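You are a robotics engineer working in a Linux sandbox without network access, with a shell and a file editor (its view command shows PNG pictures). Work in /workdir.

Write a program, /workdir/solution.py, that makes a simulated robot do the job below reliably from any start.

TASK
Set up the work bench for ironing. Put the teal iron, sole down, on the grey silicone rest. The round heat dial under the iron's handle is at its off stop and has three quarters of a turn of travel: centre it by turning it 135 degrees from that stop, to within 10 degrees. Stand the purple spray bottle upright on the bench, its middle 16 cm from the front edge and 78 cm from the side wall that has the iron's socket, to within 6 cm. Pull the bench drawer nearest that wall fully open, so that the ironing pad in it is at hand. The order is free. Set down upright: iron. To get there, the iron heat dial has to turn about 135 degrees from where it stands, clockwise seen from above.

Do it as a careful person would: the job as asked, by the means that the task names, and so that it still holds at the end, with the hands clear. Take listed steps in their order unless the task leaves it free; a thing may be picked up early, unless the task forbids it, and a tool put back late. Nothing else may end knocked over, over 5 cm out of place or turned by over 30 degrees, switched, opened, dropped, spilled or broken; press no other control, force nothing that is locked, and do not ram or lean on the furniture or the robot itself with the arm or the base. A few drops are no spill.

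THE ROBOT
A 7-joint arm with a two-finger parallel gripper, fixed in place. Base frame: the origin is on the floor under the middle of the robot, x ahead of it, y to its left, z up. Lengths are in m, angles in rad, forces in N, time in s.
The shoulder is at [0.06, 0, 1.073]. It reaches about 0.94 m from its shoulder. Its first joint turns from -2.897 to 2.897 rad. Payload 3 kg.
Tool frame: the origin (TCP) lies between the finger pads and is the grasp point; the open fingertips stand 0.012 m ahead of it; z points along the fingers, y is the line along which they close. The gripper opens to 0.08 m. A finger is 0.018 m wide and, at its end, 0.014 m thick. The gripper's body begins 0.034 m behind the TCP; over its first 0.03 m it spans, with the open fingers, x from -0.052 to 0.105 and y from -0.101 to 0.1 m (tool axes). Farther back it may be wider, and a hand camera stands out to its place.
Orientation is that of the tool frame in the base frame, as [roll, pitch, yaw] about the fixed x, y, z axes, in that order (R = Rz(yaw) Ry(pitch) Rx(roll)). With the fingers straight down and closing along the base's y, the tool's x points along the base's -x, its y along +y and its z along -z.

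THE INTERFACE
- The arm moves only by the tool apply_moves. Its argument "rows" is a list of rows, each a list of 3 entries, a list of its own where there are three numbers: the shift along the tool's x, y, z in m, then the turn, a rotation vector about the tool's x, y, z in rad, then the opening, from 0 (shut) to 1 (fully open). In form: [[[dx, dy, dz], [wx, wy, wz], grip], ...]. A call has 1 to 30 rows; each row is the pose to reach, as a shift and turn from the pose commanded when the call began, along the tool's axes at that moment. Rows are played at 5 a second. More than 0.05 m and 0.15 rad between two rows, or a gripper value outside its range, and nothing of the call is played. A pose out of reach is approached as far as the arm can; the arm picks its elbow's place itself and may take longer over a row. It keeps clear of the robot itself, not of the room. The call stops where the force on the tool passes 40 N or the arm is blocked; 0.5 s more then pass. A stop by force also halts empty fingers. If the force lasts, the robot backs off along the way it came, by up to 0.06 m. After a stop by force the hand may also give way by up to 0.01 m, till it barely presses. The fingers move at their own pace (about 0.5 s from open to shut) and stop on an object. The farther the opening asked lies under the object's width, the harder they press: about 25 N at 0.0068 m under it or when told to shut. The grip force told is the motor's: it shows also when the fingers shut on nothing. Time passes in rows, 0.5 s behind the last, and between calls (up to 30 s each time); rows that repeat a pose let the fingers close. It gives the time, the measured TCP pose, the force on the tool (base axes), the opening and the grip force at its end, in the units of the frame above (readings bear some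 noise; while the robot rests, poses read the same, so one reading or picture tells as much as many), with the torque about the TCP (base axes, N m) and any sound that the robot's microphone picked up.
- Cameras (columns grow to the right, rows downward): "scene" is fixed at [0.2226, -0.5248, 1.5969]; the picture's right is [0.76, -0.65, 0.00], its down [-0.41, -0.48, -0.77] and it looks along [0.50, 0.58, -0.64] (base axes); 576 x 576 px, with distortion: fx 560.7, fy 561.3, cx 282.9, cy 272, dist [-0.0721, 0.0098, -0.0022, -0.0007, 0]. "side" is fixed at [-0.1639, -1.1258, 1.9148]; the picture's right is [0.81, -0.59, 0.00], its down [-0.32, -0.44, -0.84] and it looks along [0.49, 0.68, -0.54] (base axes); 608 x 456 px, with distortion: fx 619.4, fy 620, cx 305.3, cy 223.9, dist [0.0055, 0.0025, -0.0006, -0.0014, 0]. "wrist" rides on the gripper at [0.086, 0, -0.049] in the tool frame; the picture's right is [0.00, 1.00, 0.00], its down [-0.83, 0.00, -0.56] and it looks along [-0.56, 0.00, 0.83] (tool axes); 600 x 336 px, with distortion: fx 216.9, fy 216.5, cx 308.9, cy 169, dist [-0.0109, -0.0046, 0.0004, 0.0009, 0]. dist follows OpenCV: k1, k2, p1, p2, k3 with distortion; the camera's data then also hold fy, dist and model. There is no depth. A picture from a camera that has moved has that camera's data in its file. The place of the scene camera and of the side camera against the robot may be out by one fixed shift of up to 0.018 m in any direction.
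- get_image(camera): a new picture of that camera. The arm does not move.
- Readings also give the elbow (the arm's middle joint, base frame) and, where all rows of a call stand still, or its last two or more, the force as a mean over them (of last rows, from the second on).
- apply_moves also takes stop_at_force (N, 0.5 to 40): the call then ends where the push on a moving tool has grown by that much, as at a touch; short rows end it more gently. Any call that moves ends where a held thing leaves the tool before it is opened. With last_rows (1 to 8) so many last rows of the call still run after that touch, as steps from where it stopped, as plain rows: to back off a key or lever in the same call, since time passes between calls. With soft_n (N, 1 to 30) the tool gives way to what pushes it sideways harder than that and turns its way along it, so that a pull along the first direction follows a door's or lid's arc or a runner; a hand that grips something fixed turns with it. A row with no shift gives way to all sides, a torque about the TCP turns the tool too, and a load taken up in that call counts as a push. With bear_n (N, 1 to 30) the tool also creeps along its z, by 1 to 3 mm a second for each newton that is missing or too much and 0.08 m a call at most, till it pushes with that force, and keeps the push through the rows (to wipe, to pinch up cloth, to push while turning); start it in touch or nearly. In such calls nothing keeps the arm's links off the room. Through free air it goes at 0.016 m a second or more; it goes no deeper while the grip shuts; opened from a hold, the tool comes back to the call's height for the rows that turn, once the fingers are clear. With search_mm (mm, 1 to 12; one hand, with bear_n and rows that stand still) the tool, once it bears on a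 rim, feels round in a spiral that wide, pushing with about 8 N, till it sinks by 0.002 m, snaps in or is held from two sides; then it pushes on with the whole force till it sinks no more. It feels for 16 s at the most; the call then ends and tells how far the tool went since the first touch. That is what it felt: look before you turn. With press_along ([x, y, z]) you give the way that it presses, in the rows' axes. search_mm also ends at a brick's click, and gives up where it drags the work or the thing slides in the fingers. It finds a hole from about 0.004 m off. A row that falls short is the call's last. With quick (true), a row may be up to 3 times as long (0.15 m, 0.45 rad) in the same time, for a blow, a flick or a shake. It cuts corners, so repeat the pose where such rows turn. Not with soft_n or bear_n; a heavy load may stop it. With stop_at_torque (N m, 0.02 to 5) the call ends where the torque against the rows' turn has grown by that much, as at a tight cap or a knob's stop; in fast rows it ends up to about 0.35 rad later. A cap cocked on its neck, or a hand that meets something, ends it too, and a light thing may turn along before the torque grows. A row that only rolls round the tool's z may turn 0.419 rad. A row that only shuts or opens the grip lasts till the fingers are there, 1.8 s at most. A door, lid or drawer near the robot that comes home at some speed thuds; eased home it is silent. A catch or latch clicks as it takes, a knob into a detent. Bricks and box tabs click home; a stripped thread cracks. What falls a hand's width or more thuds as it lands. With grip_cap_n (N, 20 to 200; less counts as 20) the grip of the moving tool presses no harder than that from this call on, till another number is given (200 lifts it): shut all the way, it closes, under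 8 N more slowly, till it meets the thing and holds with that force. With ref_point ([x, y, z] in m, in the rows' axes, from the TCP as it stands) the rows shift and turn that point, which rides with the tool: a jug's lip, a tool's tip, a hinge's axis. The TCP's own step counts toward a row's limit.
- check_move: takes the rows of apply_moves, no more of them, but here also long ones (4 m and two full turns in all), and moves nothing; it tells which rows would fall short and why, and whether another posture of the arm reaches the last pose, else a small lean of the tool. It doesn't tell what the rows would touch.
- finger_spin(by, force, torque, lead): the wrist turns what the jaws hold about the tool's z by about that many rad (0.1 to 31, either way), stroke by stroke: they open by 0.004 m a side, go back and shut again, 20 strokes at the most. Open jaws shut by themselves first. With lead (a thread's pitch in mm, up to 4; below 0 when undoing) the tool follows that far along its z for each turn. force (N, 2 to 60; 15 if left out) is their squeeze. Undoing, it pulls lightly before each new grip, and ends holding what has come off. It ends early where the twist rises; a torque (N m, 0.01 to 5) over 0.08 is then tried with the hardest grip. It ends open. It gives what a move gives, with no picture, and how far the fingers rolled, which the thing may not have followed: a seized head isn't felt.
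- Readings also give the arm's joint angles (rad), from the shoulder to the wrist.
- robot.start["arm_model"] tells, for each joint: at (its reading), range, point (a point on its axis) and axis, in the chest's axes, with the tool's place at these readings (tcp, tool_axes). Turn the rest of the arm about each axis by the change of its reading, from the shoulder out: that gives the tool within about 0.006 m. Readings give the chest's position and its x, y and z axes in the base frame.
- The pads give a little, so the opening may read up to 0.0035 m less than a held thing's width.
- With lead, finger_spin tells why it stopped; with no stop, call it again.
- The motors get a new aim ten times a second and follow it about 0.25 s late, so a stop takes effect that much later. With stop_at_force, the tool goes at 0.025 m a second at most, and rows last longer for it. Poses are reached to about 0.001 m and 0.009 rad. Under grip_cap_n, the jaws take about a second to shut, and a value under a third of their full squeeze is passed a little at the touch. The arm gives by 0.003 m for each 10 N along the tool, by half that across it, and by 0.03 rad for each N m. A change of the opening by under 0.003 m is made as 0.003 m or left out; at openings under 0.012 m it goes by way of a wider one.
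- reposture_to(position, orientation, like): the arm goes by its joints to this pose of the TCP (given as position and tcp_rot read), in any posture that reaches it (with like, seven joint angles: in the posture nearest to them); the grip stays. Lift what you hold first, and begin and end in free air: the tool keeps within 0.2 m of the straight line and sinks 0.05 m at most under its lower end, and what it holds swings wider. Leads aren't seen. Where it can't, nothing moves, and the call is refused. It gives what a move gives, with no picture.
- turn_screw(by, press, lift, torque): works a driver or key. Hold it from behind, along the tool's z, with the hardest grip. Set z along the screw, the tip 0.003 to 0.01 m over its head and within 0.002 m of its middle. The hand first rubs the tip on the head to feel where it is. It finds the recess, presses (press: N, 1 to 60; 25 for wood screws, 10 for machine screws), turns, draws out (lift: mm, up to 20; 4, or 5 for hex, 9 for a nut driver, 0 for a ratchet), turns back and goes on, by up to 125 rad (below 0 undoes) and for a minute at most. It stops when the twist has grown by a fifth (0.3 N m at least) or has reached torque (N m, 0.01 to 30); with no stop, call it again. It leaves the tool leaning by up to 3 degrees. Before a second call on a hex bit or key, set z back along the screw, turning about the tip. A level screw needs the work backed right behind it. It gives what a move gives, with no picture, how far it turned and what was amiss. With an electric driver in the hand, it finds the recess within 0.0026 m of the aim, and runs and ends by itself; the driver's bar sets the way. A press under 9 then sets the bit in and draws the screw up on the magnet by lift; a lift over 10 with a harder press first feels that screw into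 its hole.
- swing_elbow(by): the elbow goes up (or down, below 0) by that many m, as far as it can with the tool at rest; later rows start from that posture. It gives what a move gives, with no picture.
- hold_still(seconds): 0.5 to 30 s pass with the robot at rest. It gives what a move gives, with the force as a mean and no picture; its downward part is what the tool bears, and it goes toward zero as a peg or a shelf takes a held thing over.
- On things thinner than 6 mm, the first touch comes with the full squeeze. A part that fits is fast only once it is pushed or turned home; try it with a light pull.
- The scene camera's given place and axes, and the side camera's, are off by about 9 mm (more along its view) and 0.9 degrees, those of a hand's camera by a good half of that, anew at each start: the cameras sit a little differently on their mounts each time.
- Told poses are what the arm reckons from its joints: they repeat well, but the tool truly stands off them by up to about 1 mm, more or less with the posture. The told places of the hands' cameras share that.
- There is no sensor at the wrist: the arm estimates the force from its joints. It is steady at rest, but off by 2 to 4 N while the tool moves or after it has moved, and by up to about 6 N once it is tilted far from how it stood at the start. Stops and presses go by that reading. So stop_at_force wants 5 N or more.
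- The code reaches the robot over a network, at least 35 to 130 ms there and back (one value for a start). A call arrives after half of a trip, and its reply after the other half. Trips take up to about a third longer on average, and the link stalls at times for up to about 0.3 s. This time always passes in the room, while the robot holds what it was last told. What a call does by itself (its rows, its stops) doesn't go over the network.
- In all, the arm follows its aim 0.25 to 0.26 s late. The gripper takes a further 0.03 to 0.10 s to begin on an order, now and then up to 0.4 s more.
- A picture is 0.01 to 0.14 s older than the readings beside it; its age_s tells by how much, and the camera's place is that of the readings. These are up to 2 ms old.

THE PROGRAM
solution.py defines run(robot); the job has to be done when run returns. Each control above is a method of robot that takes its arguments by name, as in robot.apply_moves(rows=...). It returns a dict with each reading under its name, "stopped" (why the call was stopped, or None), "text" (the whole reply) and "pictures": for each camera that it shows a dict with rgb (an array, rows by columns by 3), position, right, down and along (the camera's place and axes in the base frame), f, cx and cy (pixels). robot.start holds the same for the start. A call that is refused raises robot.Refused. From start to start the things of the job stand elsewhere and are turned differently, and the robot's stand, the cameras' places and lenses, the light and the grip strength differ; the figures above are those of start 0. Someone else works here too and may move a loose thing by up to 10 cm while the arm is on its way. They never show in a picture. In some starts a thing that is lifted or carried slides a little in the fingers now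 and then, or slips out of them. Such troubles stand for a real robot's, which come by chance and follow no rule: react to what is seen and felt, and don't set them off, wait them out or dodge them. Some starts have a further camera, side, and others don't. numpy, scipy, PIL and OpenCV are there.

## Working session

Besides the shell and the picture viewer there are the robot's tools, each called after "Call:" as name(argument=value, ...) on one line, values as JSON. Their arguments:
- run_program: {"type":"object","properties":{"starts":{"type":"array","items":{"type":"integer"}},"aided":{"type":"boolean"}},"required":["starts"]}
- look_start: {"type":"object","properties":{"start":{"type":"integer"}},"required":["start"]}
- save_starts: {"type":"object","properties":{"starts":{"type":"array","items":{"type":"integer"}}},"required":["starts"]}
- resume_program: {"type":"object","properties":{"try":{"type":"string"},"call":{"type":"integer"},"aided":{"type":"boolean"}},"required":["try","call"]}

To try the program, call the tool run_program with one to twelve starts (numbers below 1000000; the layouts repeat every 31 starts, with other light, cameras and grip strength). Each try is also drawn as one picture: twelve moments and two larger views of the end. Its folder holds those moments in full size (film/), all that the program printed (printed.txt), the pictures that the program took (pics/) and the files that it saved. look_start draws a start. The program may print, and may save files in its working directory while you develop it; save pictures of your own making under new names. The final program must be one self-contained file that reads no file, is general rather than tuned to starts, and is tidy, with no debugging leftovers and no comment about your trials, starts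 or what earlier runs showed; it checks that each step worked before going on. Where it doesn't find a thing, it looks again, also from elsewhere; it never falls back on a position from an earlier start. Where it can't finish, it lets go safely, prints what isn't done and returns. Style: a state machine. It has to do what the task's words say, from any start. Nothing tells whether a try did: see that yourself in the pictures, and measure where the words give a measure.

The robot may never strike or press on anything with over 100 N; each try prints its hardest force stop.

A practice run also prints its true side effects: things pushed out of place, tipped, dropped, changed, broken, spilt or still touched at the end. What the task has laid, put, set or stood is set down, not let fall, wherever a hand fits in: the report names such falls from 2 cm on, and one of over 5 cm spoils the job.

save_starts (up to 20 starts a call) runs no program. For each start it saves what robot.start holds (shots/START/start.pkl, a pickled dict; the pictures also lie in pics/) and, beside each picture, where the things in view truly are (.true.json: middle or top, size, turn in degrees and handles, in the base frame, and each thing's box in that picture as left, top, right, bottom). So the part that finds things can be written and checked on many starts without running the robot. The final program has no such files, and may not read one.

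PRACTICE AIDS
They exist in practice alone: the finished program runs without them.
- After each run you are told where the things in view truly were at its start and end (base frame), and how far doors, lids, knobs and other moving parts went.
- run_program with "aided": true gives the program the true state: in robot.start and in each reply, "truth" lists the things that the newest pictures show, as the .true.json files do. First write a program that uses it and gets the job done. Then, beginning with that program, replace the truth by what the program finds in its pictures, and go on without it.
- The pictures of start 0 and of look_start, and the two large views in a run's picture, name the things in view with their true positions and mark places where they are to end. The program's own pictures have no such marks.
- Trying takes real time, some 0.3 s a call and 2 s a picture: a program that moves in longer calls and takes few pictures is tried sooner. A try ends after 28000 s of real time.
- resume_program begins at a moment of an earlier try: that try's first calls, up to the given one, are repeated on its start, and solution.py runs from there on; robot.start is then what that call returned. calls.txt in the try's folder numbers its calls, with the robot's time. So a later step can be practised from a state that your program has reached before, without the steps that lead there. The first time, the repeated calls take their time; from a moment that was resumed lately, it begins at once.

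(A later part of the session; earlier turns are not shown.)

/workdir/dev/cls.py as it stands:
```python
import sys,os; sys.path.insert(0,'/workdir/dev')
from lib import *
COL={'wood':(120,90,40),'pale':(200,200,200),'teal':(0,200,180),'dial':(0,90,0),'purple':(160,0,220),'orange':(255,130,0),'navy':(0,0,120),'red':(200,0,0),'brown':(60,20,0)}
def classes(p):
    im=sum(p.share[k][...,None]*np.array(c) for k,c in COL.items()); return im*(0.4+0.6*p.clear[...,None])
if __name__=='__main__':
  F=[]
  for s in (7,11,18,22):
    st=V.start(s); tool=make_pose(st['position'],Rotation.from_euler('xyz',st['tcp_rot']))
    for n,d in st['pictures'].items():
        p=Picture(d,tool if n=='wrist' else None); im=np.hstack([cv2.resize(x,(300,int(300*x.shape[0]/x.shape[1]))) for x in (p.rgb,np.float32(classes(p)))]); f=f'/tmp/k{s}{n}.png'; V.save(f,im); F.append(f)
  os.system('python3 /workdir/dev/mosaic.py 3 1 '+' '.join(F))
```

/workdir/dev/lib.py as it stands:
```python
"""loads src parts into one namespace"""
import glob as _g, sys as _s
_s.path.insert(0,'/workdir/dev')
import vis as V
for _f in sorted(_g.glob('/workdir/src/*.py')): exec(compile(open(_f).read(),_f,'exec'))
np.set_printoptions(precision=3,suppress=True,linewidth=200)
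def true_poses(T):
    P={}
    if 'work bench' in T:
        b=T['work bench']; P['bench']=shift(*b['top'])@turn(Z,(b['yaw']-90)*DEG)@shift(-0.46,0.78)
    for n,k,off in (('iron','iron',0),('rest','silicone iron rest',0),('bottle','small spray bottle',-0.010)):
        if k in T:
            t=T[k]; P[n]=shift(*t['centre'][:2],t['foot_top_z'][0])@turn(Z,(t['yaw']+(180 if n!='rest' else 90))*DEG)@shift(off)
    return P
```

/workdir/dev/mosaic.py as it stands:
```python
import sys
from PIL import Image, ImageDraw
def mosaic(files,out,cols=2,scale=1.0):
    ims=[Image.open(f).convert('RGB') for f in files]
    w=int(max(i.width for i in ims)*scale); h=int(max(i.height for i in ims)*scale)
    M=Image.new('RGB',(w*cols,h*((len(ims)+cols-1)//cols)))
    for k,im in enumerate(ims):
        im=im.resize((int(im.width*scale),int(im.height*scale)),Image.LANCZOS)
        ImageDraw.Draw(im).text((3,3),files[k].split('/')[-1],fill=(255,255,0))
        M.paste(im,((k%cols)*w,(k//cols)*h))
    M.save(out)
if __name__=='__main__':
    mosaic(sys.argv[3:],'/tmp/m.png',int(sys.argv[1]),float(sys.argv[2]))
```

```bash
cd /workdir; for r in 016_start157 016_start69 016_start162; do echo == $r; cut -c1-200 runs/$r/out.txt | head -120; done; cat dev/trace.py
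```

```text
== 016_start157
   0.0 == orient 1
   0.0 == survey 1
   6.7   pic 1
  11.3   pic 2
  11.3   seen bench (array([0.524, 0.655]), np.float64(-0.15)) 189
  11.3   seen iron (0.251 -0.189 0.000 -167.0) 74 bottle (0.208 -0.626 0.000 -123.7) 83 rest (0.297 -0.397 0.000 171.4) 111
  11.3 == bottle 1
  19.2   pic 3
  23.9   pic 4
  23.9   seen iron (0.235 -0.188 0.000 -167.7) 19 bottle (0.197 -0.623 0.000 -123.4) 100 rest (0.284 -0.393 0.000 171.3) 129
  23.9   plan [ 0.69   0.016 -0.002 -0.025]
  32.8   pic 5
  32.8   agree 0.81
  32.8   agree 0.80
  32.8   agree 0.80
  32.8   agree 0.72
  34.3   grip 0.07 0.0701
  37.9   move {'step': 0.005, 'stop_at_force': 8} (0.197 -0.623 0.207 56.5) F [0.2, 0.0, 0.3] w 0.0701  
  39.5   grip 0 0.024
  40.8   move {'step': 0.008} (0.197 -0.623 0.226 56.5) F [1.0, -0.7, -7.4] w 0.024  
  44.6   move {'step': 0.012, 'twist': 0.06} (0.161 -0.780 0.225 55.3) F [-0.3, -0.3, -6.0] w 0.024  
  47.4   move {'step': 0.002, 'stop_at_force': 9} (0.160 -0.780 0.208 55.2) F [0.3, -0.4, 2.0] w 0.024  
  49.3   grip 0.07 0.0698
  50.7   move {'step': 0.02} (0.159 -0.780 0.276 55.3) F [0.4, -1.2, -1.5] w 0.0698  
  50.7 == bottle 2
  55.0   grip 0.08 0.08
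  55.0   pic 6
  59.1   pic 7
  59.1   seen iron (0.236 -0.184 0.000 -167.7) 8 bottle (0.162 -0.779 0.000 -123.7) 112 rest (0.283 -0.391 0.000 170.5) 52
  59.1 == iron 1
  67.1   pic 8
  71.1   pic 9
  71.1   seen iron (0.240 -0.186 0.000 -166.8) 91 bottle (0.161 -0.785 0.000 -133.2) 24 rest (0.286 -0.395 0.000 171.4) 202
  77.7   pic 10
  80.7   pic 11
  80.7   seen iron (0.241 -0.187 0.000 -166.4) 101 rest (0.287 -0.397 0.000 171.8) 105
  80.7   plan [-0.279  1.396 -0.268  0.284 -0.006  0.009  0.042]
  89.6   pic 12
  89.6   agree 0.77
  89.6   agree 0.44
  89.6   agree 0.57
  89.6   agree 0.81
  91.3   grip 0.07 0.0698
  94.8   move {'step': 0.005, 'stop_at_force': 8} (0.249 -0.184 0.119 -170.8) F [0.5, 0.1, 1.0] w 0.0698  
  96.4   grip 0 0.0294
  97.8   move {'step': 0.008} (0.248 -0.183 0.152 -170.9) F [1.0, -0.5, -13.2] w 0.0294  
  99.8   move {'step': 0.012, 'twist': 0.06} (0.265 -0.252 0.154 -177.3) F [-0.1, 1.6, -1.6] w 0.0 stopped in row 8: the held thing left the tool; the commanded pose is  
 101.4   grip 0.07 0.0698
 102.9   move {'step': 0.02} (0.247 -0.273 0.218 -177.2) F [0.9, 0.3, 0.0] w 0.0698  
 102.9   RECOVER the iron slipped or caught on the way | time: 102.9 position: [0.7706, 0.3819, 0.9781] tcp_rot: [2.857, 0.281, -3.096] contact_force: [0.9, 0.3, 0.0] ft_torque: [0.16, 0.27, 0.25] gri
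 102.9 == iron 2
 105.7   grip 0.08 0.08
 105.7   pic 13
 109.5   pic 14
 109.5   seen iron (0.253 -0.229 0.000 -170.0) 138 rest (0.287 -0.394 0.000 171.4) 204
 116.7   pic 15
 119.9   pic 16
 119.9   seen iron (0.253 -0.230 0.000 -170.2) 88 rest (0.287 -0.397 0.000 171.6) 122
 119.9   plan [ 0.296  1.897 -0.259  0.169 -0.005  0.012  0.392]
 128.7   pic 17
 128.7   agree 0.80
 128.7   agree 0.51
 128.7   agree 0.67
 128.7   agree 0.80
 130.4   grip 0.07 0.0698
 133.8   move {'step': 0.005, 'stop_at_force': 8} (0.260 -0.226 0.117 -172.5) F [1.3, 0.3, -0.8] w 0.0698  
 135.7   grip 0 0.0282
 138.1   move {'step': 0.008} (0.258 -0.225 0.150 -172.5) F [1.1, 0.6, -13.2] w 0.0282  
 141.9   move {'step': 0.012, 'twist': 0.06} (0.293 -0.391 0.154 168.7) F [-0.4, -0.2, -12.8] w 0.0282  
 146.1   move {'step': 0.002, 'stop_at_force': 9} (0.293 -0.391 0.123 168.7) F [1.8, 2.0, -6.2] w 0.0282  
 149.2   grip 0.07 0.0701
 150.7   move {'step': 0.02} (0.278 -0.408 0.186 168.7) F [1.0, -0.6, -1.0] w 0.0701  
 150.7 == iron 3
 153.5   grip 0.08 0.08
 153.5   pic 18
 157.0   pic 19
 157.0   seen iron (0.286 -0.392 0.006 171.4) 121 bottle (0.162 -0.783 0.000 -129.8) 15 rest (0.287 -0.395 0.000 171.4) 110
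 157.0 == dial 1
 157.0   plan [0.    0.826 0.034]
 167.4   pic 20
 167.4   seen iron (0.285 -0.392 0.006 171.3) 129 rest (0.289 -0.394 0.000 171.0) 36
 167.4   pointer 0.4
 172.3   grip 0 0.0
 176.6   move {'step': 0.01} (0.304 -0.431 0.108 -96.6) F [1.7, -0.4, -0.2] w 0.0  
 179.3   move {'step': 0.002, 'stop_at_force': 6} (0.306 -0.421 0.099 -96.6) F [1.3, -0.7, 0.3] w 0.0 stopped in row 11: the force on the tool changed by as much as was ask 
 181.7   move {'step': 0.002, 'bear_n': 10} (0.290 -0.419 0.099 -96.6) F [3.8, -4.7, 6.1] w 0.0  
 182.6   move {} (0.287 -0.422 0.102 -96.6) F [1.4, -0.2, -1.5] w 0.0  
 183.8   move {'step': 0.01} (0.304 -0.431 0.109 -96.6) F [1.0, 0.0, -1.4] w 0.0  
 186.7   move {'step': 0.002, 'stop_at_force': 6} (0.306 -0.421 0.099 -96.6) F [1.8, -1.1, 1.7] w 0.0 stopped in row 11: the force on the tool changed by as much as was ask 
 189.3   move {'step': 0.002, 'bear_n': 10} (0.290 -0.418 0.099 -96.6) F [2.8, -6.9, 7.5] w 0.0  
 190.2   move {} (0.287 -0.422 0.103 -96.7) F [2.9, 0.1, -1.2] w 0.0  
 191.2   move {'step': 0.01} (0.304 -0.431 0.109 -96.6) F [1.4, -1.0, -1.1] w 0.0  
 194.0   move {'step': 0.002, 'stop_at_force': 6} (0.306 -0.420 0.099 -96.7) F [1.7, -0.9, 1.9] w 0.0 stopped in row 11: the force on the tool changed by as much as was ask 
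 196.4   move {'step': 0.002, 'bear_n': 10} (0.290 -0.418 0.099 -96.6) F [4.1, -5.1, 7.5] w 0.0  
 197.2   move {} (0.287 -0.422 0.103 -96.7) F [2.1, 0.9, -1.9] w 0.0  
 198.5   move {} (0.290 -0.468 0.151 -97.1) F [2.2, -0.3, -1.5] w 0.0  
 198.5 == dial 2
 198.5   plan [0.315 0.828 0.032]
 202.1   grip 0.08 0.0797
 202.1   pic 21
 202.1   seen iron (0.285 -0.392 0.006 171.8) 133 rest (0.289 -0.395 0.000 170.9) 36
 202.1   pointer 136.2
 202.1 == drawer 1
 202.1   route 4 direct 2.4 len 2.4 [ 0.281  0.838 -0.037  1.112  0.286  1.086 -1.623] [ 0.866  0.194 -0.215  2.535  0.278  0.271 -0.114]
 213.0   pic 22
 213.0   drawer None
 213.0   RECOVER the bar of the drawer is not to be seen | time: 213.0 position: [0.4573, 0.2839, 0.8578] tcp_rot: [3.087, 0.15, -2.636] contact_force: [2.2, -0.3, -1.0] ft_torque: [-0.03, 0.22, 0.12]
 213.0 == drawer 2
 216.8   pic 23
 216.8   drawer 2.7755575615628914e-17
 216.8   plan [ 1.413  0.283 -0.091  0.111 -0.084  0.008]
 219.9   grip 0.035 0.0346
 230.5   move {'step': 0.004, 'stop_at_force': 10} (-0.007 -0.320 -0.105 85.0) F [-1.0, -0.1, 3.1] w 0.0346  
 232.0   grip 0 0.0099
 244.8   move {'step': 0.02, 'stop_at_force': np.float64(30.0)} (-0.309 -0.319 -0.104 81.2) F [9.1, 0.9, 9.4] w 0.0099  
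 249.8   move {'step': 0.002, 'stop_at_force': np.float64(20.282490030877252)} (-0.337 -0.319 -0.104 80.5) F [1.2, -0.3, 7.9] w 0.0099 stopped in row 21: the force on the tool changed by as much as wa
 251.6   grip 0.035 0.0349
 254.4   move {'step': 0.02} (-0.372 -0.311 0.060 80.6) F [0.0, -1.2, 0.8] w 0.0349  
 254.4 == drawer 3
 260.9   grip 0.08 0.0794
== 016_start69
   0.0 == orient 1
   0.0 == survey 1
   5.0   pic 1
   7.4   pic 2
   7.4   seen bench (array([0.621, 0.458]), np.float64(0.07)) 160
   7.4   seen iron (0.264 -0.130 0.000 111.6) 93 bottle (0.208 -0.541 0.000 -135.4) 107 rest (0.285 -0.408 0.000 -0.4) 93
   7.4 == bottle 1
  13.2   pic 3
  17.7   pic 4
  17.7   seen iron (0.257 -0.130 0.000 110.4) 7 bottle (0.200 -0.540 0.000 -137.4) 81 rest (0.278 -0.409 0.000 -0.1) 108
  17.7   plan [ 1.141 -0.038 -0.085 -0.222]
  23.3   pic 5
  23.3   agree 0.70
  23.3   agree 0.70
  23.3   agree 0.76
  23.3   agree 0.76
  24.9   grip 0.07 0.0699
  28.6   move {'step': 0.005, 'stop_at_force': 8} (0.201 -0.540 0.209 -137.3) F [0.0, -0.5, 0.9] w 0.0699  
  30.1   grip 0 0.0244
  31.3   move {'step': 0.008} (0.201 -0.541 0.225 -137.0) F [0.1, -0.2, -5.2] w 0.0239  
  36.8   move {'step': 0.012, 'twist': 0.06} (0.158 -0.779 0.227 -150.2) F [1.1, 1.3, -0.1] w 0.0239  
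  38.3   move {'step': 0.002, 'stop_at_force': 9} (0.159 -0.779 0.227 -150.2) F [1.0, 0.6, 0.7] w 0.0239 stopped in row 5: the force on the tool changed by as much as was aske 
  39.8   move {'step': 0.002, 'stop_at_force': 9} (0.159 -0.779 0.227 -150.1) F [0.8, 0.3, 0.9] w 0.0239 stopped in row 5: the force on the tool changed by as much as was aske 
  41.8   grip 0.07 0.0699
  43.2   move {'step': 0.02} (0.152 -0.779 0.296 -150.3) F [0.3, -0.2, -1.1] w 0.0699  
  43.2 == bottle 2
  49.3   grip 0.08 0.0798
  49.3   pic 6
  52.7   pic 7
  52.7   seen iron (0.251 -0.131 0.000 110.2) 0 bottle (0.164 -0.774 0.000 -150.1) 96 rest (0.273 -0.408 0.000 -0.5) 52
  52.7 == iron 1
  60.4   pic 8
  64.4   pic 9
  64.4   seen iron (0.255 -0.128 0.000 111.2) 13 rest (0.276 -0.408 0.000 -0.2) 202
  71.5   pic 10
  75.1   pic 11
  75.1   seen iron (0.256 -0.130 0.000 112.0) 103 rest (0.279 -0.413 0.000 -0.0) 51
  75.1   plan [-0.542  0.116 -0.559 -0.204 -0.02   0.001  0.109]
  75.1   route 4 direct 3.2 len 3.2 [-0.066  0.677  0.23   1.562  1.244  0.752  1.126] [ 0.076  0.912  0.354  1.252  0.021  0.485 -1.808]
  89.1   pic 12
  89.1   agree 0.35
  89.1   agree 0.25
  89.1   agree 0.69
  89.1   agree 0.65
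  90.7   grip 0.07 0.0699
  94.3   move {'step': 0.005, 'stop_at_force': 8} (0.264 -0.147 0.128 -61.6) F [0.6, -0.2, 0.4] w 0.0699  
  95.9   grip 0 0.0294
  97.5   move {'step': 0.008} (0.264 -0.148 0.160 -61.6) F [1.0, -0.5, 0.9] w 0.0 stopped in row 4: the held thing left the tool; the commanded pose is  
  99.1   grip 0.07 0.0697
 100.5   move {'step': 0.02} (0.236 -0.175 0.218 -61.6) F [0.4, 0.5, -0.5] w 0.0697  
 100.5   RECOVER the iron slipped or caught on the way | time: 100.5 position: [0.8572, 0.2833, 0.9779] tcp_rot: [-2.565, 0.173, -1.073] contact_force: [0.4, 0.5, -0.5] ft_torque: [-0.17, 0.11, 0.08] 
 100.5 == iron 2
 107.4   grip 0.08 0.0798
 107.4   pic 13
 111.0   pic 14
 111.0   seen iron (0.260 -0.129 0.000 114.4) 65 bottle (0.165 -0.777 0.000 -152.3) 18 rest (0.277 -0.408 0.000 -0.1) 195
 111.0   route 4 direct 2.6 len 2.6 [-0.007  0.888 -0.042  0.979  0.145  1.199 -1.009] [-0.469  0.548  0.803  1.863  0.827  0.371  0.878]
 121.9   pic 15
 123.7   pic 16
 123.7   seen iron (0.261 -0.131 0.000 115.0) 119 rest (0.279 -0.411 0.000 1.1) 30
 123.7   plan [-0.667  0.552 -0.633 -0.141 -0.034  0.009  0.012]
 136.1   pic 17
 136.1   agree 0.34
 136.1   agree 0.25
 136.1   agree 0.69
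 136.1   agree 0.56
 137.7   grip 0.07 0.0697
 141.3   move {'step': 0.005, 'stop_at_force': 8} (0.279 -0.158 0.122 -60.2) F [1.3, 0.2, 0.0] w 0.0697  
 142.9   grip 0 0.0292
 144.7   move {'step': 0.008} (0.279 -0.160 0.152 -60.2) F [-0.3, 1.7, -12.8] w 0.0292  
 153.7   move {'step': 0.012, 'twist': 0.06} (0.244 -0.412 0.157 -175.1) F [0.8, 1.3, -12.0] w 0.0292  
 157.7   move {'step': 0.002, 'stop_at_force': 9} (0.243 -0.412 0.127 -175.2) F [-1.8, 1.2, -7.3] w 0.0292  
 159.9   grip 0.07 0.0701
 161.3   move {'step': 0.02} (0.234 -0.372 0.180 -175.7) F [-0.7, -1.2, -3.9] w 0.0701  
 161.3 == iron 3
 164.0   grip 0.08 0.08
 164.0   pic 18
 168.1   pic 19
 168.1   seen iron (0.275 -0.407 0.006 -0.9) 106 bottle (0.164 -0.776 0.000 -155.2) 26 rest (0.277 -0.409 0.000 0.1) 65
 168.1 == dial 1
 168.1   plan [ 1.797  0.776 -0.278]
 174.0   pic 20
 174.0   seen iron (0.275 -0.407 0.006 -1.0) 108 rest (0.278 -0.408 0.000 -0.1) 56
 174.0   pointer 358.0
 178.7   grip 0 0.0
 188.9   move {'step': 0.01} (0.259 -0.444 0.108 -106.9) F [1.6, 0.4, 0.0] w 0.0  
 191.6   move {'step': 0.002, 'stop_at_force': 6} (0.261 -0.434 0.099 -106.9) F [2.2, -1.6, 1.7] w 0.0 stopped in row 11: the force on the tool changed by as much as was ask 
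 194.2   move {'step': 0.002, 'bear_n': 10} (0.247 -0.430 0.099 -107.0) F [2.1, -7.5, 7.2] w 0.0  
 195.0   move {} (0.243 -0.432 0.102 -106.9) F [1.9, 0.2, -0.5] w 0.0  
 196.9   move {'step': 0.01} (0.259 -0.445 0.109 -106.9) F [1.2, 0.6, 0.0] w 0.0  
 199.9   move {'step': 0.002, 'stop_at_force': 6} (0.262 -0.435 0.099 -107.4) F [1.3, -0.8, 2.1] w 0.0 stopped in row 11: the force on the tool changed by as much as was ask 
 202.6   move {'step': 0.002, 'bear_n': 10} (0.247 -0.429 0.099 -107.4) F [2.3, -6.3, 7.9] w 0.0  
 203.4   move {} (0.243 -0.433 0.102 -107.4) F [2.5, 0.3, 0.4] w 0.0  
 204.6   move {'step': 0.01} (0.259 -0.444 0.109 -106.8) F [1.2, 1.1, 1.0] w 0.0  
 207.5   move {'step': 0.002, 'stop_at_force': 6} (0.263 -0.434 0.099 -106.7) F [1.9, -1.1, 1.3] w 0.0 stopped in row 11: the force on the tool changed by as much as was ask 
 210.1   move {'step': 0.002, 'bear_n': 10} (0.247 -0.429 0.099 -106.9) F [1.5, -7.3, 7.5] w 0.0  
 210.9   move {} (0.244 -0.432 0.102 -106.8) F [2.4, -0.8, 0.0] w 0.0  
 212.1   move {} (0.238 -0.481 0.149 -106.8) F [0.8, 1.4, -0.5] w 0.0  
 212.1 == dial 2
 212.1   plan [ 1.895  0.773 -0.277]
 215.5   grip 0.08 0.08
 215.5   pic 21
 215.5   seen iron (0.276 -0.407 0.006 -1.6) 113 rest (0.278 -0.408 0.000 0.3) 33
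 215.5   pointer 117.9
 220.4   grip 0 0.0
 223.7   move {'step': 0.01} (0.255 -0.442 0.108 -107.7) F [1.1, -0.4, 0.0] w 0.0  
 226.2   move {'step': 0.002, 'stop_at_force': 6} (0.257 -0.432 0.099 -107.7) F [0.2, -1.1, 1.8] w 0.0 stopped in row 10: the force on the tool changed by as much as was ask 
 227.9   move {'step': 0.002, 'bear_n': 12} (0.253 -0.431 0.099 -107.7) F [1.4, -8.3, 8.7] w 0.0  
 228.7   move {} (0.248 -0.433 0.101 -107.7) F [1.1, 0.6, 1.2] w 0.0  
 229.9   move {} (0.238 -0.480 0.149 -107.7) F [1.1, 0.7, -0.3] w 0.0  
 229.9 == dial 3
 229.9   plan [ 1.543  0.776 -0.274]
 233.3   grip 0.08 0.08
 233.3   pic 22
 233.3   seen iron (0.276 -0.407 0.006 -1.7) 116 rest (0.278 -0.408 0.000 -0.1) 30
 233.3   pointer 131.0
 233.3 == drawer 1
 233.3   route 4 direct 3.5 len 3.5 [-0.428  1.11   0.843  0.909 -0.485  1.204 -1.833] [-1.068  0.493  0.84   2.554  1.839  0.573 -0.046]
 247.7   pic 23
 247.7   drawer None
== 016_start162
   0.0 == orient 1
   0.0 == survey 1
   5.7   pic 1
  10.9   pic 2
  10.9   seen bench (array([0.625, 0.448]), np.float64(-0.21)) 166
  10.9   seen iron (0.253 -0.120 0.000 111.3) 65 bottle (0.199 -0.531 0.000 -135.9) 91 rest (0.275 -0.397 0.000 -0.2) 98
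  10.9 == bottle 1
  16.6   pic 3
  20.8   pic 4
  20.8   seen iron (0.252 -0.125 0.000 110.8) 15 bottle (0.198 -0.531 0.000 -137.4) 70 rest (0.276 -0.401 0.000 -0.2) 112
  20.8   plan [ 1.663 -0.032 -0.115 -0.28 ]
  27.1   pic 5
  27.1   agree 0.70
  27.1   agree 0.71
  27.1   agree 0.77
  27.1   agree 0.73
  29.4   grip 0.07 0.0701
  32.8   move {'step': 0.005, 'stop_at_force': 8} (0.198 -0.531 0.209 -137.1) F [0.3, -0.5, -0.4] w 0.0701  
  34.3   grip 0 0.0241
  35.5   move {'step': 0.008} (0.198 -0.531 0.225 -137.2) F [-0.7, 2.0, -6.5] w 0.024  
  40.8   move {'step': 0.012, 'twist': 0.06} (0.160 -0.781 0.227 -153.0) F [-2.4, 0.9, -6.6] w 0.024  
  44.0   move {'step': 0.002, 'stop_at_force': 9} (0.160 -0.780 0.209 -153.0) F [-0.9, 0.0, -3.8] w 0.024 stopped in row 11: the force on the tool changed by as much as was ask 
  45.6   grip 0.07 0.0698
  46.9   move {'step': 0.02} (0.151 -0.782 0.279 -153.5) F [-1.9, 0.7, -1.6] w 0.0698  
  46.9 == bottle 2
  52.2   grip 0.08 0.0798
  52.2   pic 6
  55.7   pic 7
  55.7   seen iron (0.250 -0.131 0.000 108.7) 6 bottle (0.163 -0.785 0.000 -152.8) 86 rest (0.276 -0.398 0.000 0.4) 39
  55.7 == iron 1
  64.7   pic 8
  68.8   pic 9
  68.8   seen iron (0.253 -0.118 0.000 110.1) 37 bottle (0.160 -0.779 0.000 -154.5) 23 rest (0.275 -0.398 0.000 -0.1) 198
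  68.8   plan None
  68.8   route 4 direct 2.2 len 2.4 [-0.333  0.859  0.517  1.119 -0.33   1.154 -0.574] [-0.645  1.319  1.712  1.458 -1.249  1.389  0.884]
  79.7   pic 10
  79.7   route 4 direct 1.6 len 1.6 [-0.653  1.251  1.651  1.461 -1.175  1.337  0.869] [-0.605  1.125  1.075  1.36   0.007  0.769  1.451]
  86.5   pic 11
  86.5   seen iron (0.253 -0.119 0.000 111.2) 97 rest (0.273 -0.398 0.000 1.4) 64
  86.5   plan [-1.092  0.657 -0.53  -0.192 -0.024  0.001  0.358]
  86.5   route 4 direct 3.2 len 3.2 [-0.586  1.096  1.038  1.361  0.066  0.77   1.422] [-0.011  0.956  0.487  1.214 -0.219  0.538 -1.645]
 101.4   pic 12
 101.4   agree 0.40
 101.4   agree 0.27
 101.4   agree 0.79
 101.4   agree 0.69
 103.0   grip 0.07 0.0698
 106.8   move {'step': 0.005, 'stop_at_force': 8} (0.261 -0.140 0.126 -63.5) F [1.0, 3.1, 0.6] w 0.0698  
 108.1   grip 0 0.0295
 110.4   move {'step': 0.008} (0.262 -0.141 0.159 -63.2) F [0.5, -0.4, -14.4] w 0.0294  
 120.3   move {'step': 0.012, 'twist': 0.06} (0.251 -0.397 0.165 -174.1) F [-1.0, 2.5, -11.8] w 0.0294  
 124.5   move {'step': 0.002, 'stop_at_force': 9} (0.252 -0.397 0.134 -174.1) F [-2.9, 2.5, -6.3] w 0.0294  
 126.7   grip 0.07 0.0691
 128.0   move {'step': 0.02} (0.238 -0.363 0.190 -174.5) F [0.2, -1.6, -0.7] w 0.0694  
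 128.0 == iron 2
 131.6   grip 0.08 0.08
 131.6   pic 13
 135.3   pic 14
 135.3   seen iron (0.275 -0.396 0.006 -0.5) 69 bottle (0.162 -0.784 0.000 -155.9) 28 rest (0.275 -0.398 0.000 0.2) 69
 135.3 == dial 1
 135.3   plan [ 1.355  0.769 -0.293]
 142.3   pic 15
 142.3   seen iron (0.276 -0.397 0.006 -0.6) 118 rest (0.275 -0.397 0.000 0.4) 33
 142.3   pointer 358.2
 146.9   grip 0 0.0
 146.9   route 4 direct 0.9 len 0.9 [-0.082  0.934  0.112  0.953  0.187  1.136 -1.854] [-0.588  1.149  0.751  1.072  0.152  0.995 -1.589]
 153.8   move {'step': 0.01} (0.259 -0.434 0.107 -107.2) F [-0.8, 2.2, -1.7] w 0.0  
 156.4   move {'step': 0.002, 'stop_at_force': 6} (0.262 -0.425 0.098 -107.2) F [-0.4, 0.5, 0.7] w 0.0 stopped in row 10: the force on the tool changed by as much as was ask 
 158.9   move {'step': 0.002, 'bear_n': 10} (0.248 -0.420 0.098 -107.2) F [-0.6, -6.7, 7.3] w 0.0  
 159.7   move {} (0.244 -0.422 0.101 -107.2) F [-0.1, 0.8, 0.3] w 0.0  
 160.8   move {'step': 0.01} (0.260 -0.433 0.108 -107.7) F [-1.8, 0.8, -1.2] w 0.0  
 163.7   move {'step': 0.002, 'stop_at_force': 6} (0.263 -0.424 0.099 -107.6) F [-2.3, 0.0, 0.7] w 0.0 stopped in row 11: the force on the tool changed by as much as was ask 
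 166.3   move {'step': 0.002, 'bear_n': 10} (0.248 -0.419 0.099 -107.7) F [-0.5, -6.6, 6.3] w 0.0  
 167.1   move {} (0.243 -0.421 0.102 -107.7) F [-0.8, 0.8, -1.9] w 0.0  
 168.2   move {'step': 0.01} (0.261 -0.434 0.108 -107.6) F [-1.6, 2.4, -1.4] w 0.0  
 171.0   move {'step': 0.002, 'stop_at_force': 6} (0.264 -0.424 0.099 -107.5) F [-3.1, 0.4, -0.4] w 0.0 stopped in row 11: the force on the tool changed by as much as was ask 
 173.6   move {'step': 0.002, 'bear_n': 10} (0.248 -0.420 0.098 -107.5) F [-1.9, -8.2, 7.8] w 0.0  
 174.3   move {} (0.244 -0.421 0.101 -107.6) F [-0.5, 1.0, -1.4] w 0.0  
 175.5   move {} (0.238 -0.471 0.149 -107.6) F [-2.2, 2.5, -2.7] w 0.0  
 175.5 == dial 2
 175.5   plan [ 1.804  0.762 -0.297]
 180.3   grip 0.08 0.08
 180.3   pic 16
 180.3   seen iron (0.275 -0.396 0.006 -1.4) 123 rest (0.275 -0.398 0.000 0.2) 34
 180.3   pointer 141.5
 185.1   grip 0 0.0
 188.3   move {'step': 0.01} (0.245 -0.429 0.108 -108.4) F [-0.4, 0.0, -0.5] w 0.0  
 191.0   move {'step': 0.002, 'stop_at_force': 6} (0.250 -0.420 0.098 -108.4) F [-2.4, 1.4, 0.8] w 0.0 stopped in row 11: the force on the tool changed by as much as was ask 
 192.1   move {'step': 0.002, 'bear_n': 12} (0.255 -0.421 0.098 -108.3) F [-6.5, -5.5, 10.0] w 0.0  
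 192.9   move {} (0.252 -0.423 0.100 -108.4) F [-2.2, 0.6, 1.0] w 0.0  
 194.0   move {} (0.235 -0.470 0.147 -108.5) F [-1.8, 1.8, -0.7] w 0.0  
 194.0 == dial 3
 194.0   plan [ 1.382  0.777 -0.279]
 197.8   grip 0.08 0.0796
 197.8   pic 17
 197.8   seen iron (0.276 -0.396 0.006 -1.4) 122 rest (0.275 -0.397 0.000 0.1) 35
 197.8   pointer 126.1
 202.5   grip 0 0.0
 205.5   move {'step': 0.01} (0.253 -0.431 0.108 -106.9) F [-0.7, 0.9, -1.0] w 0.0  
 208.1   move {'step': 0.002, 'stop_at_force': 6} (0.256 -0.422 0.099 -106.9) F [-1.1, -1.2, 0.6] w 0.0 stopped in row 10: the force on the tool changed by as much as was ask 
 209.3   move {'step': 0.002, 'bear_n': 14} (0.253 -0.420 0.099 -107.4) F [-1.5, -8.0, 9.2] w 0.0  
 210.0   move {} (0.250 -0.423 0.101 -107.4) F [-0.3, 1.0, 0.2] w 0.0  
 211.3   move {} (0.237 -0.469 0.150 -107.3) F [-1.8, 1.4, 0.5] w 0.0  
 211.3 == dial 4
 211.3   plan [ 1.829  0.747 -0.282]
 214.4   grip 0.08 0.0795
 214.4   pic 18
 214.4   seen iron (0.276 -0.396 0.006 -1.5) 125 rest (0.275 -0.398 0.000 0.1) 37
 214.4   pointer 133.6
 214.4 == drawer 1
 214.4   route 4 direct 3.0 len 4.1 [-0.271  0.955  0.454  0.998 -0.124  1.096 -1.887] [ 0.083  0.559  0.562  2.544 -2.102  1.252 -0.328]
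 229.2   pic 19
 229.2   drawer 2.7755575615628914e-17
 229.2   plan None
 229.2   plan [ 1.365  0.267 -0.349  0.164 -0.199  0.001]
 232.3   grip 0.035 0.0347
 232.3   route 4 direct 1.7 len 1.7 [ 0.115  0.55   0.532  2.541 -2.094  1.237 -0.321] [ 0.619  0.981 -0.074  2.119 -2.197  1.245 -1.663]
 240.9   move {'step': 0.004, 'stop_at_force': 10} (-0.007 -0.327 -0.105 70.7) F [-0.3, 1.4, -0.2] w 0.0347  
 242.3   grip 0 0.0099
 249.2   move {'step': 0.02, 'stop_at_force': np.float64(30.0)} (-0.163 -0.327 -0.104 61.4) F [10.3, -0.9, 1.4] w 0.0099  


# ---- dev tracing (not part of the final program)
import pickle, io, sys, time, traceback
def run(robot):
    np.set_printoptions(precision=3,suppress=True,linewidth=200)
    job=Job(robot); D=job.driver; out=open('out.txt','w'); LOG=[]; cur=['']
    def say(*a): print('%6.1f'%D.readings['time'],*a,file=out,flush=True)
    def rel(p): 
        w,s=between(job.poses['bench'],p); return '(%.3f %.3f %.3f %.1f)'%(*w,wrap(heading(p)-heading(job.poses['bench']))/DEG)
    def wrapm(o,n,after=None,before=None):
        f=getattr(o,n)
        def g(*a,**k):
            if before: before(*a,**k)
            r=f(*a,**k)
            if after: after(r,*a,**k)
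            return r
        setattr(o,n,g)
    for n in STATES: wrapm(job,n,before=lambda n=n:(cur.__setitem__(0,n),say('==',n,job.visits[n])))
    pic=D.picture
    def picture(cam):
        r=robot.get_image(camera=cam); p=r['pictures'][cam]
        LOG.append(dict(tag=cur[0],cam=cam,pic=dict(p),pose=D.pose,w=D.width,poses=dict(job.poses),mount=job.sight.mount,wood=job.wood,pulled=job.scene.pulled,truth={t['name']:t for t in r.get('truth') or []})); say('  pic',len(LOG)); return p
    D.picture=picture
    wrapm(job.sight,'locate',lambda r,*a:say('  seen',*['%s %s %d'%(n,rel(p) if n!='bench' else (p[:2,3].round(4),round(heading(p)/DEG,2)),r.support[n]) for n,p in r.poses.items()]))
    wrapm(job.sight,'agreement',lambda r,*a:say('  agree %.2f'%r))
    wrapm(job.sight,'pointer',lambda r,*a:say('  pointer',r and round(r/DEG,1)))
    wrapm(job.sight,'drawer',lambda r,*a:say('  drawer',r))
    wrapm(D.arm,'search',lambda r,*a:say('  plan',r and r.choice) if r is None or len(r.poses)>1 else None)
    wrapm(D.arm,'route',lambda r,*a:say('  route',r and len(r),'direct %.1f'%np.linalg.norm(a[1]-a[0]),r and 'len %.1f'%np.linalg.norm(np.diff([a[0]]+r,axis=0),axis=1).sum(),a[0],a[1]) if r is None or len(r)>1 else None)
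    def st(r,*a,**k):
        x=D.readings; say('  move',k,rel(D.pose) if 'bench' in job.poses else '','F',x['contact_force'],'w',x['grip_width'],(x['stopped'] or '')[:70],x.get('sound') or '')
    wrapm(D,'follow',st); wrapm(D,'grip',lambda r,o:say('  grip',o,D.width))
    wrapm(job,'recover',before=lambda:say('  RECOVER',sys.exc_info()[1],'|',D.readings['text'][:200].replace('\n',' ')))
    try: job.run()
    finally:
        say('end',job.visits,job.undone,(job.sight.mount*1000).round(1)); pickle.dump(LOG,open('log.pkl','wb')); print(list(job.visits.values()))
```

```bash
cd /workdir; sed -n '120,200p' runs/016_start69/out.txt | cut -c1-180; sed -n '120,200p' runs/016_start162/out.txt | cut -c1-220; cat dev/lg.py; python3 dev/lg.py 2 016_start157:22 016_start157:23 016_start69:23 016_start69:24
```

```text
 247.7   drawer None
 247.7   RECOVER the bar of the drawer is not to be seen | time: 247.7 position: [0.5026, 0.0124, 0.8091] tcp_rot: [2.85, -0.969, 1.208] contact_force: [1.0, 1.2, 1.0] ft_torque: [
 247.7 == drawer 2
 247.7   route 4 direct 1.7 len 1.7 [-1.038  0.478  0.81   2.555  1.843  0.597 -0.042] [-1.114 -0.717  1.694  2.56   0.993  0.572 -0.033]
 255.1   pic 24
 255.1   drawer -0.0009999999999999731
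 255.1   plan None
 255.1   plan [ 1.164  0.272 -0.278  0.189 -0.25   0.012]
 258.6   grip 0.035 0.0347
 258.6   route 4 direct 4.8 len 4.9 [-1.121 -0.688  1.698  2.56   0.958  0.557 -0.01 ] [ 0.856  1.01  -0.281  2.12  -2.188  1.096 -1.531]
 272.9   move {'step': 0.004, 'stop_at_force': 10} (-0.006 -0.315 -0.105 74.7) F [-1.0, 1.2, 1.1] w 0.0347  
 274.3   grip 0 0.0099
 281.3   move {'step': 0.02, 'stop_at_force': np.float64(30.0)} (-0.162 -0.315 -0.105 62.2) F [7.6, -1.6, 0.2] w 0.0099  
 283.3   grip 0.035 0.0349
 286.1   move {'step': 0.02} (-0.197 -0.294 0.060 62.0) F [0.3, 2.3, 0.8] w 0.0349  
 286.1 == drawer 3
 295.4   grip 0.08 0.0796
 295.4   pic 25
 295.4   drawer 0.15700000000000017
 295.4   plan None
 295.4   plan [ 0.535  0.449 -0.592  0.135 -0.187 -0.008]
 298.3   grip 0.035 0.0349
 306.4   move {'step': 0.004, 'stop_at_force': 10} (-0.165 -0.336 -0.105 -121.3) F [-1.9, 0.2, 0.1] w 0.0349  
 307.9   grip 0 0.0099
 311.6   move {'step': 0.02, 'stop_at_force': np.float64(30.0)} (-0.240 -0.335 -0.102 -126.6) F [8.0, -4.6, 8.7] w 0.0099  
 313.0   grip 0.035 0.0349
 315.8   move {'step': 0.02} (-0.269 -0.307 0.060 -128.8) F [-0.6, 0.9, 0.3] w 0.0349  
 315.8 == drawer 4
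 315.8   route 4 direct 1.2 len 1.2 [ 0.806  0.311  0.148  2.679 -1.283  1.248  0.983] [ 0.647  0.106 -0.008  2.572 -0.241  0.792  1.276]
 323.1   grip 0.08 0.08
 323.1   pic 26
 323.1   drawer 0.23000000000000023
 323.1   plan [ 0.002 -0.184  0.28   0.056]
 325.4   grip 0 0.0
 325.4   route 4 direct 2.5 len 2.5 [ 0.536  0.106  0.101  2.569 -0.257  0.799  1.29 ] [ 1.484  0.869 -0.976  2.23   0.876  0.978 -0.122]
 334.8   move {'step': 0.004, 'stop_at_force': 8} (-0.149 -0.269 -0.046 177.1) F [0.6, -1.3, -1.2] w 0.0  
 339.7   move {'step': 0.02, 'stop_at_force': np.float64(30.0)} (-0.256 -0.270 -0.046 177.0) F [10.1, -2.0, -1.5] w 0.0  
 343.6   move {'step': 0.002, 'stop_at_force': np.float64(20.469522572294714)} (-0.276 -0.270 -0.046 177.2) F [4.3, -1.1, -0.6] w 0.0 stopped in row 16: the force on the tool chang
 344.4   move {} (-0.264 -0.269 -0.048 177.3) F [-0.1, -0.4, -2.2] w 0.0  
 345.8   move {'step': 0.02} (-0.264 -0.269 0.032 177.2) F [0.0, -0.4, -2.4] w 0.0  
 345.8 == drawer 5
 350.0   grip 0.08 0.08
 350.0   pic 27
 350.0   drawer 0.3310000000000003
 350.0 == review 1
 354.8   pic 28
 356.5   pic 29
 356.5   seen iron (0.277 -0.403 0.006 -0.9) 34 bottle (0.168 -0.775 0.000 -151.1) 79 rest (0.279 -0.405 0.000 -0.2) 54
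 356.5 end {'orient': 1, 'survey': 1, 'bottle': 2, 'iron': 3, 'dial': 3, 'drawer': 5, 'review': 1} {} [-0.6 -3.9  1.6 -3.8 -4.3  7.3]
 249.2   move {'step': 0.02, 'stop_at_force': np.float64(30.0)} (-0.163 -0.327 -0.104 61.4) F [10.3, -0.9, 1.4] w 0.0099  
 251.0   grip 0.035 0.0349
 253.8   move {'step': 0.02} (-0.197 -0.305 0.059 61.0) F [0.1, 0.0, -0.9] w 0.0349  
 253.8 == drawer 2
 263.1   grip 0.08 0.0796
 263.1   pic 20
 263.1   drawer 0.15600000000000017
 263.1   plan [-0.069 -0.229  0.079  0.09 ]
 265.3   grip 0 0.0
 271.2   move {'step': 0.004, 'stop_at_force': 8} (-0.077 -0.234 -0.046 175.2) F [-1.2, -1.6, -0.6] w 0.0  
 278.4   move {'step': 0.02, 'stop_at_force': np.float64(30.0)} (-0.238 -0.235 -0.046 174.7) F [10.4, -3.2, -0.6] w 0.0  
 283.1   move {'step': 0.002, 'stop_at_force': np.float64(18.290175065356443)} (-0.269 -0.233 -0.046 175.2) F [2.1, 1.5, -0.6] w 0.0 stopped in row 21: the force on the tool changed by as much as was ask 
 283.9   move {} (-0.257 -0.233 -0.047 175.5) F [-1.6, 0.7, 0.0] w 0.0  
 285.4   move {'step': 0.02} (-0.258 -0.233 0.032 175.5) F [-1.7, 0.6, 0.5] w 0.0  
 285.4 == drawer 3
 285.4   route 4 direct 2.1 len 3.6 [-0.084  0.318  0.667  2.604 -0.635  0.59   1.239] [ 0.598  0.776  1.111  2.674 -1.207  1.775 -0.112]
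 292.7   RECOVER it found no way there; nothing moved | time: 292.7 position: [0.3267, 0.131, 0.8271] tcp_rot: [-2.34, -1.126, -1.433] contact_force: [-1.9, 0.8, -0.6] ft_torque: [-0.37, -0.17, -0.13] grip_width: 0.0 gra
 295.9   move {'step': 0.005, 'stop_at_force': 12} (-0.257 -0.308 0.111 -81.9) F [-2.4, 0.8, -0.8] w 0.0  
 295.9 == drawer 4
 295.9   route 4 direct 2.7 len 2.7 [ 0.108  0.19   0.862  2.826 -1.566  1.408  0.133] [-1.359  0.386  0.28   2.665  0.515  1.269 -0.219]
 304.4   grip 0.08 0.0796
 304.4   pic 21
 304.4   drawer 0.3280000000000003
 304.4 == review 1
 310.1   pic 22
 313.0   pic 23
 313.0   seen iron (0.279 -0.403 0.006 -0.9) 28 bottle (0.165 -0.794 0.000 -152.0) 70 rest (0.278 -0.406 0.000 0.1) 50
 313.0 end {'orient': 1, 'survey': 1, 'bottle': 2, 'iron': 2, 'dial': 4, 'drawer': 4, 'review': 1} {} [ -4.1   6.5 -17.5  -2.2   9.4  -1.6]
from lib import *
import pickle,os,sys
from cls import classes
def log(r): return pickle.load(open(f'/workdir/runs/{r}/log.pkl','rb'))
def pic(l):
    p=Picture(l['pic'],l['pose'] if l['cam']=='wrist' else None,l['wood']); S=Sight(); S.mount=l['mount']; S.aim([p]); return p,S
def over(l,mode=0,k=1.5):
    p,S=pic(l); im=cv2.resize(np.float32(classes(p) if mode else (p.rgb/p.rgb.max())**0.8*255),None,fx=k,fy=k,interpolation=cv2.INTER_CUBIC).clip(0,255).astype(np.uint8)
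    for n,T in l['poses'].items():
        for part,s in zip(MODELS[n],solids(n,T)):
            h=p.hull(s)[1]
            if len(h) and part.colour: cv2.polylines(im,[np.int32((h+.5)*k*16-8)],True,(255,0,0),1,cv2.LINE_AA,4)
    return im
if __name__=='__main__':
    F=[]
    for a in sys.argv[2:]:
        r,i,*m=a.split(':'); f=f'/tmp/{r}_{i}_{len(F)}.png'; V.save(f,over(log(r)[int(i)-1],len(m))); F.append(f)
    os.system(f'python3 /workdir/dev/mosaic.py {sys.argv[1]} {1.7/int(sys.argv[1])} '+' '.join(F))
```

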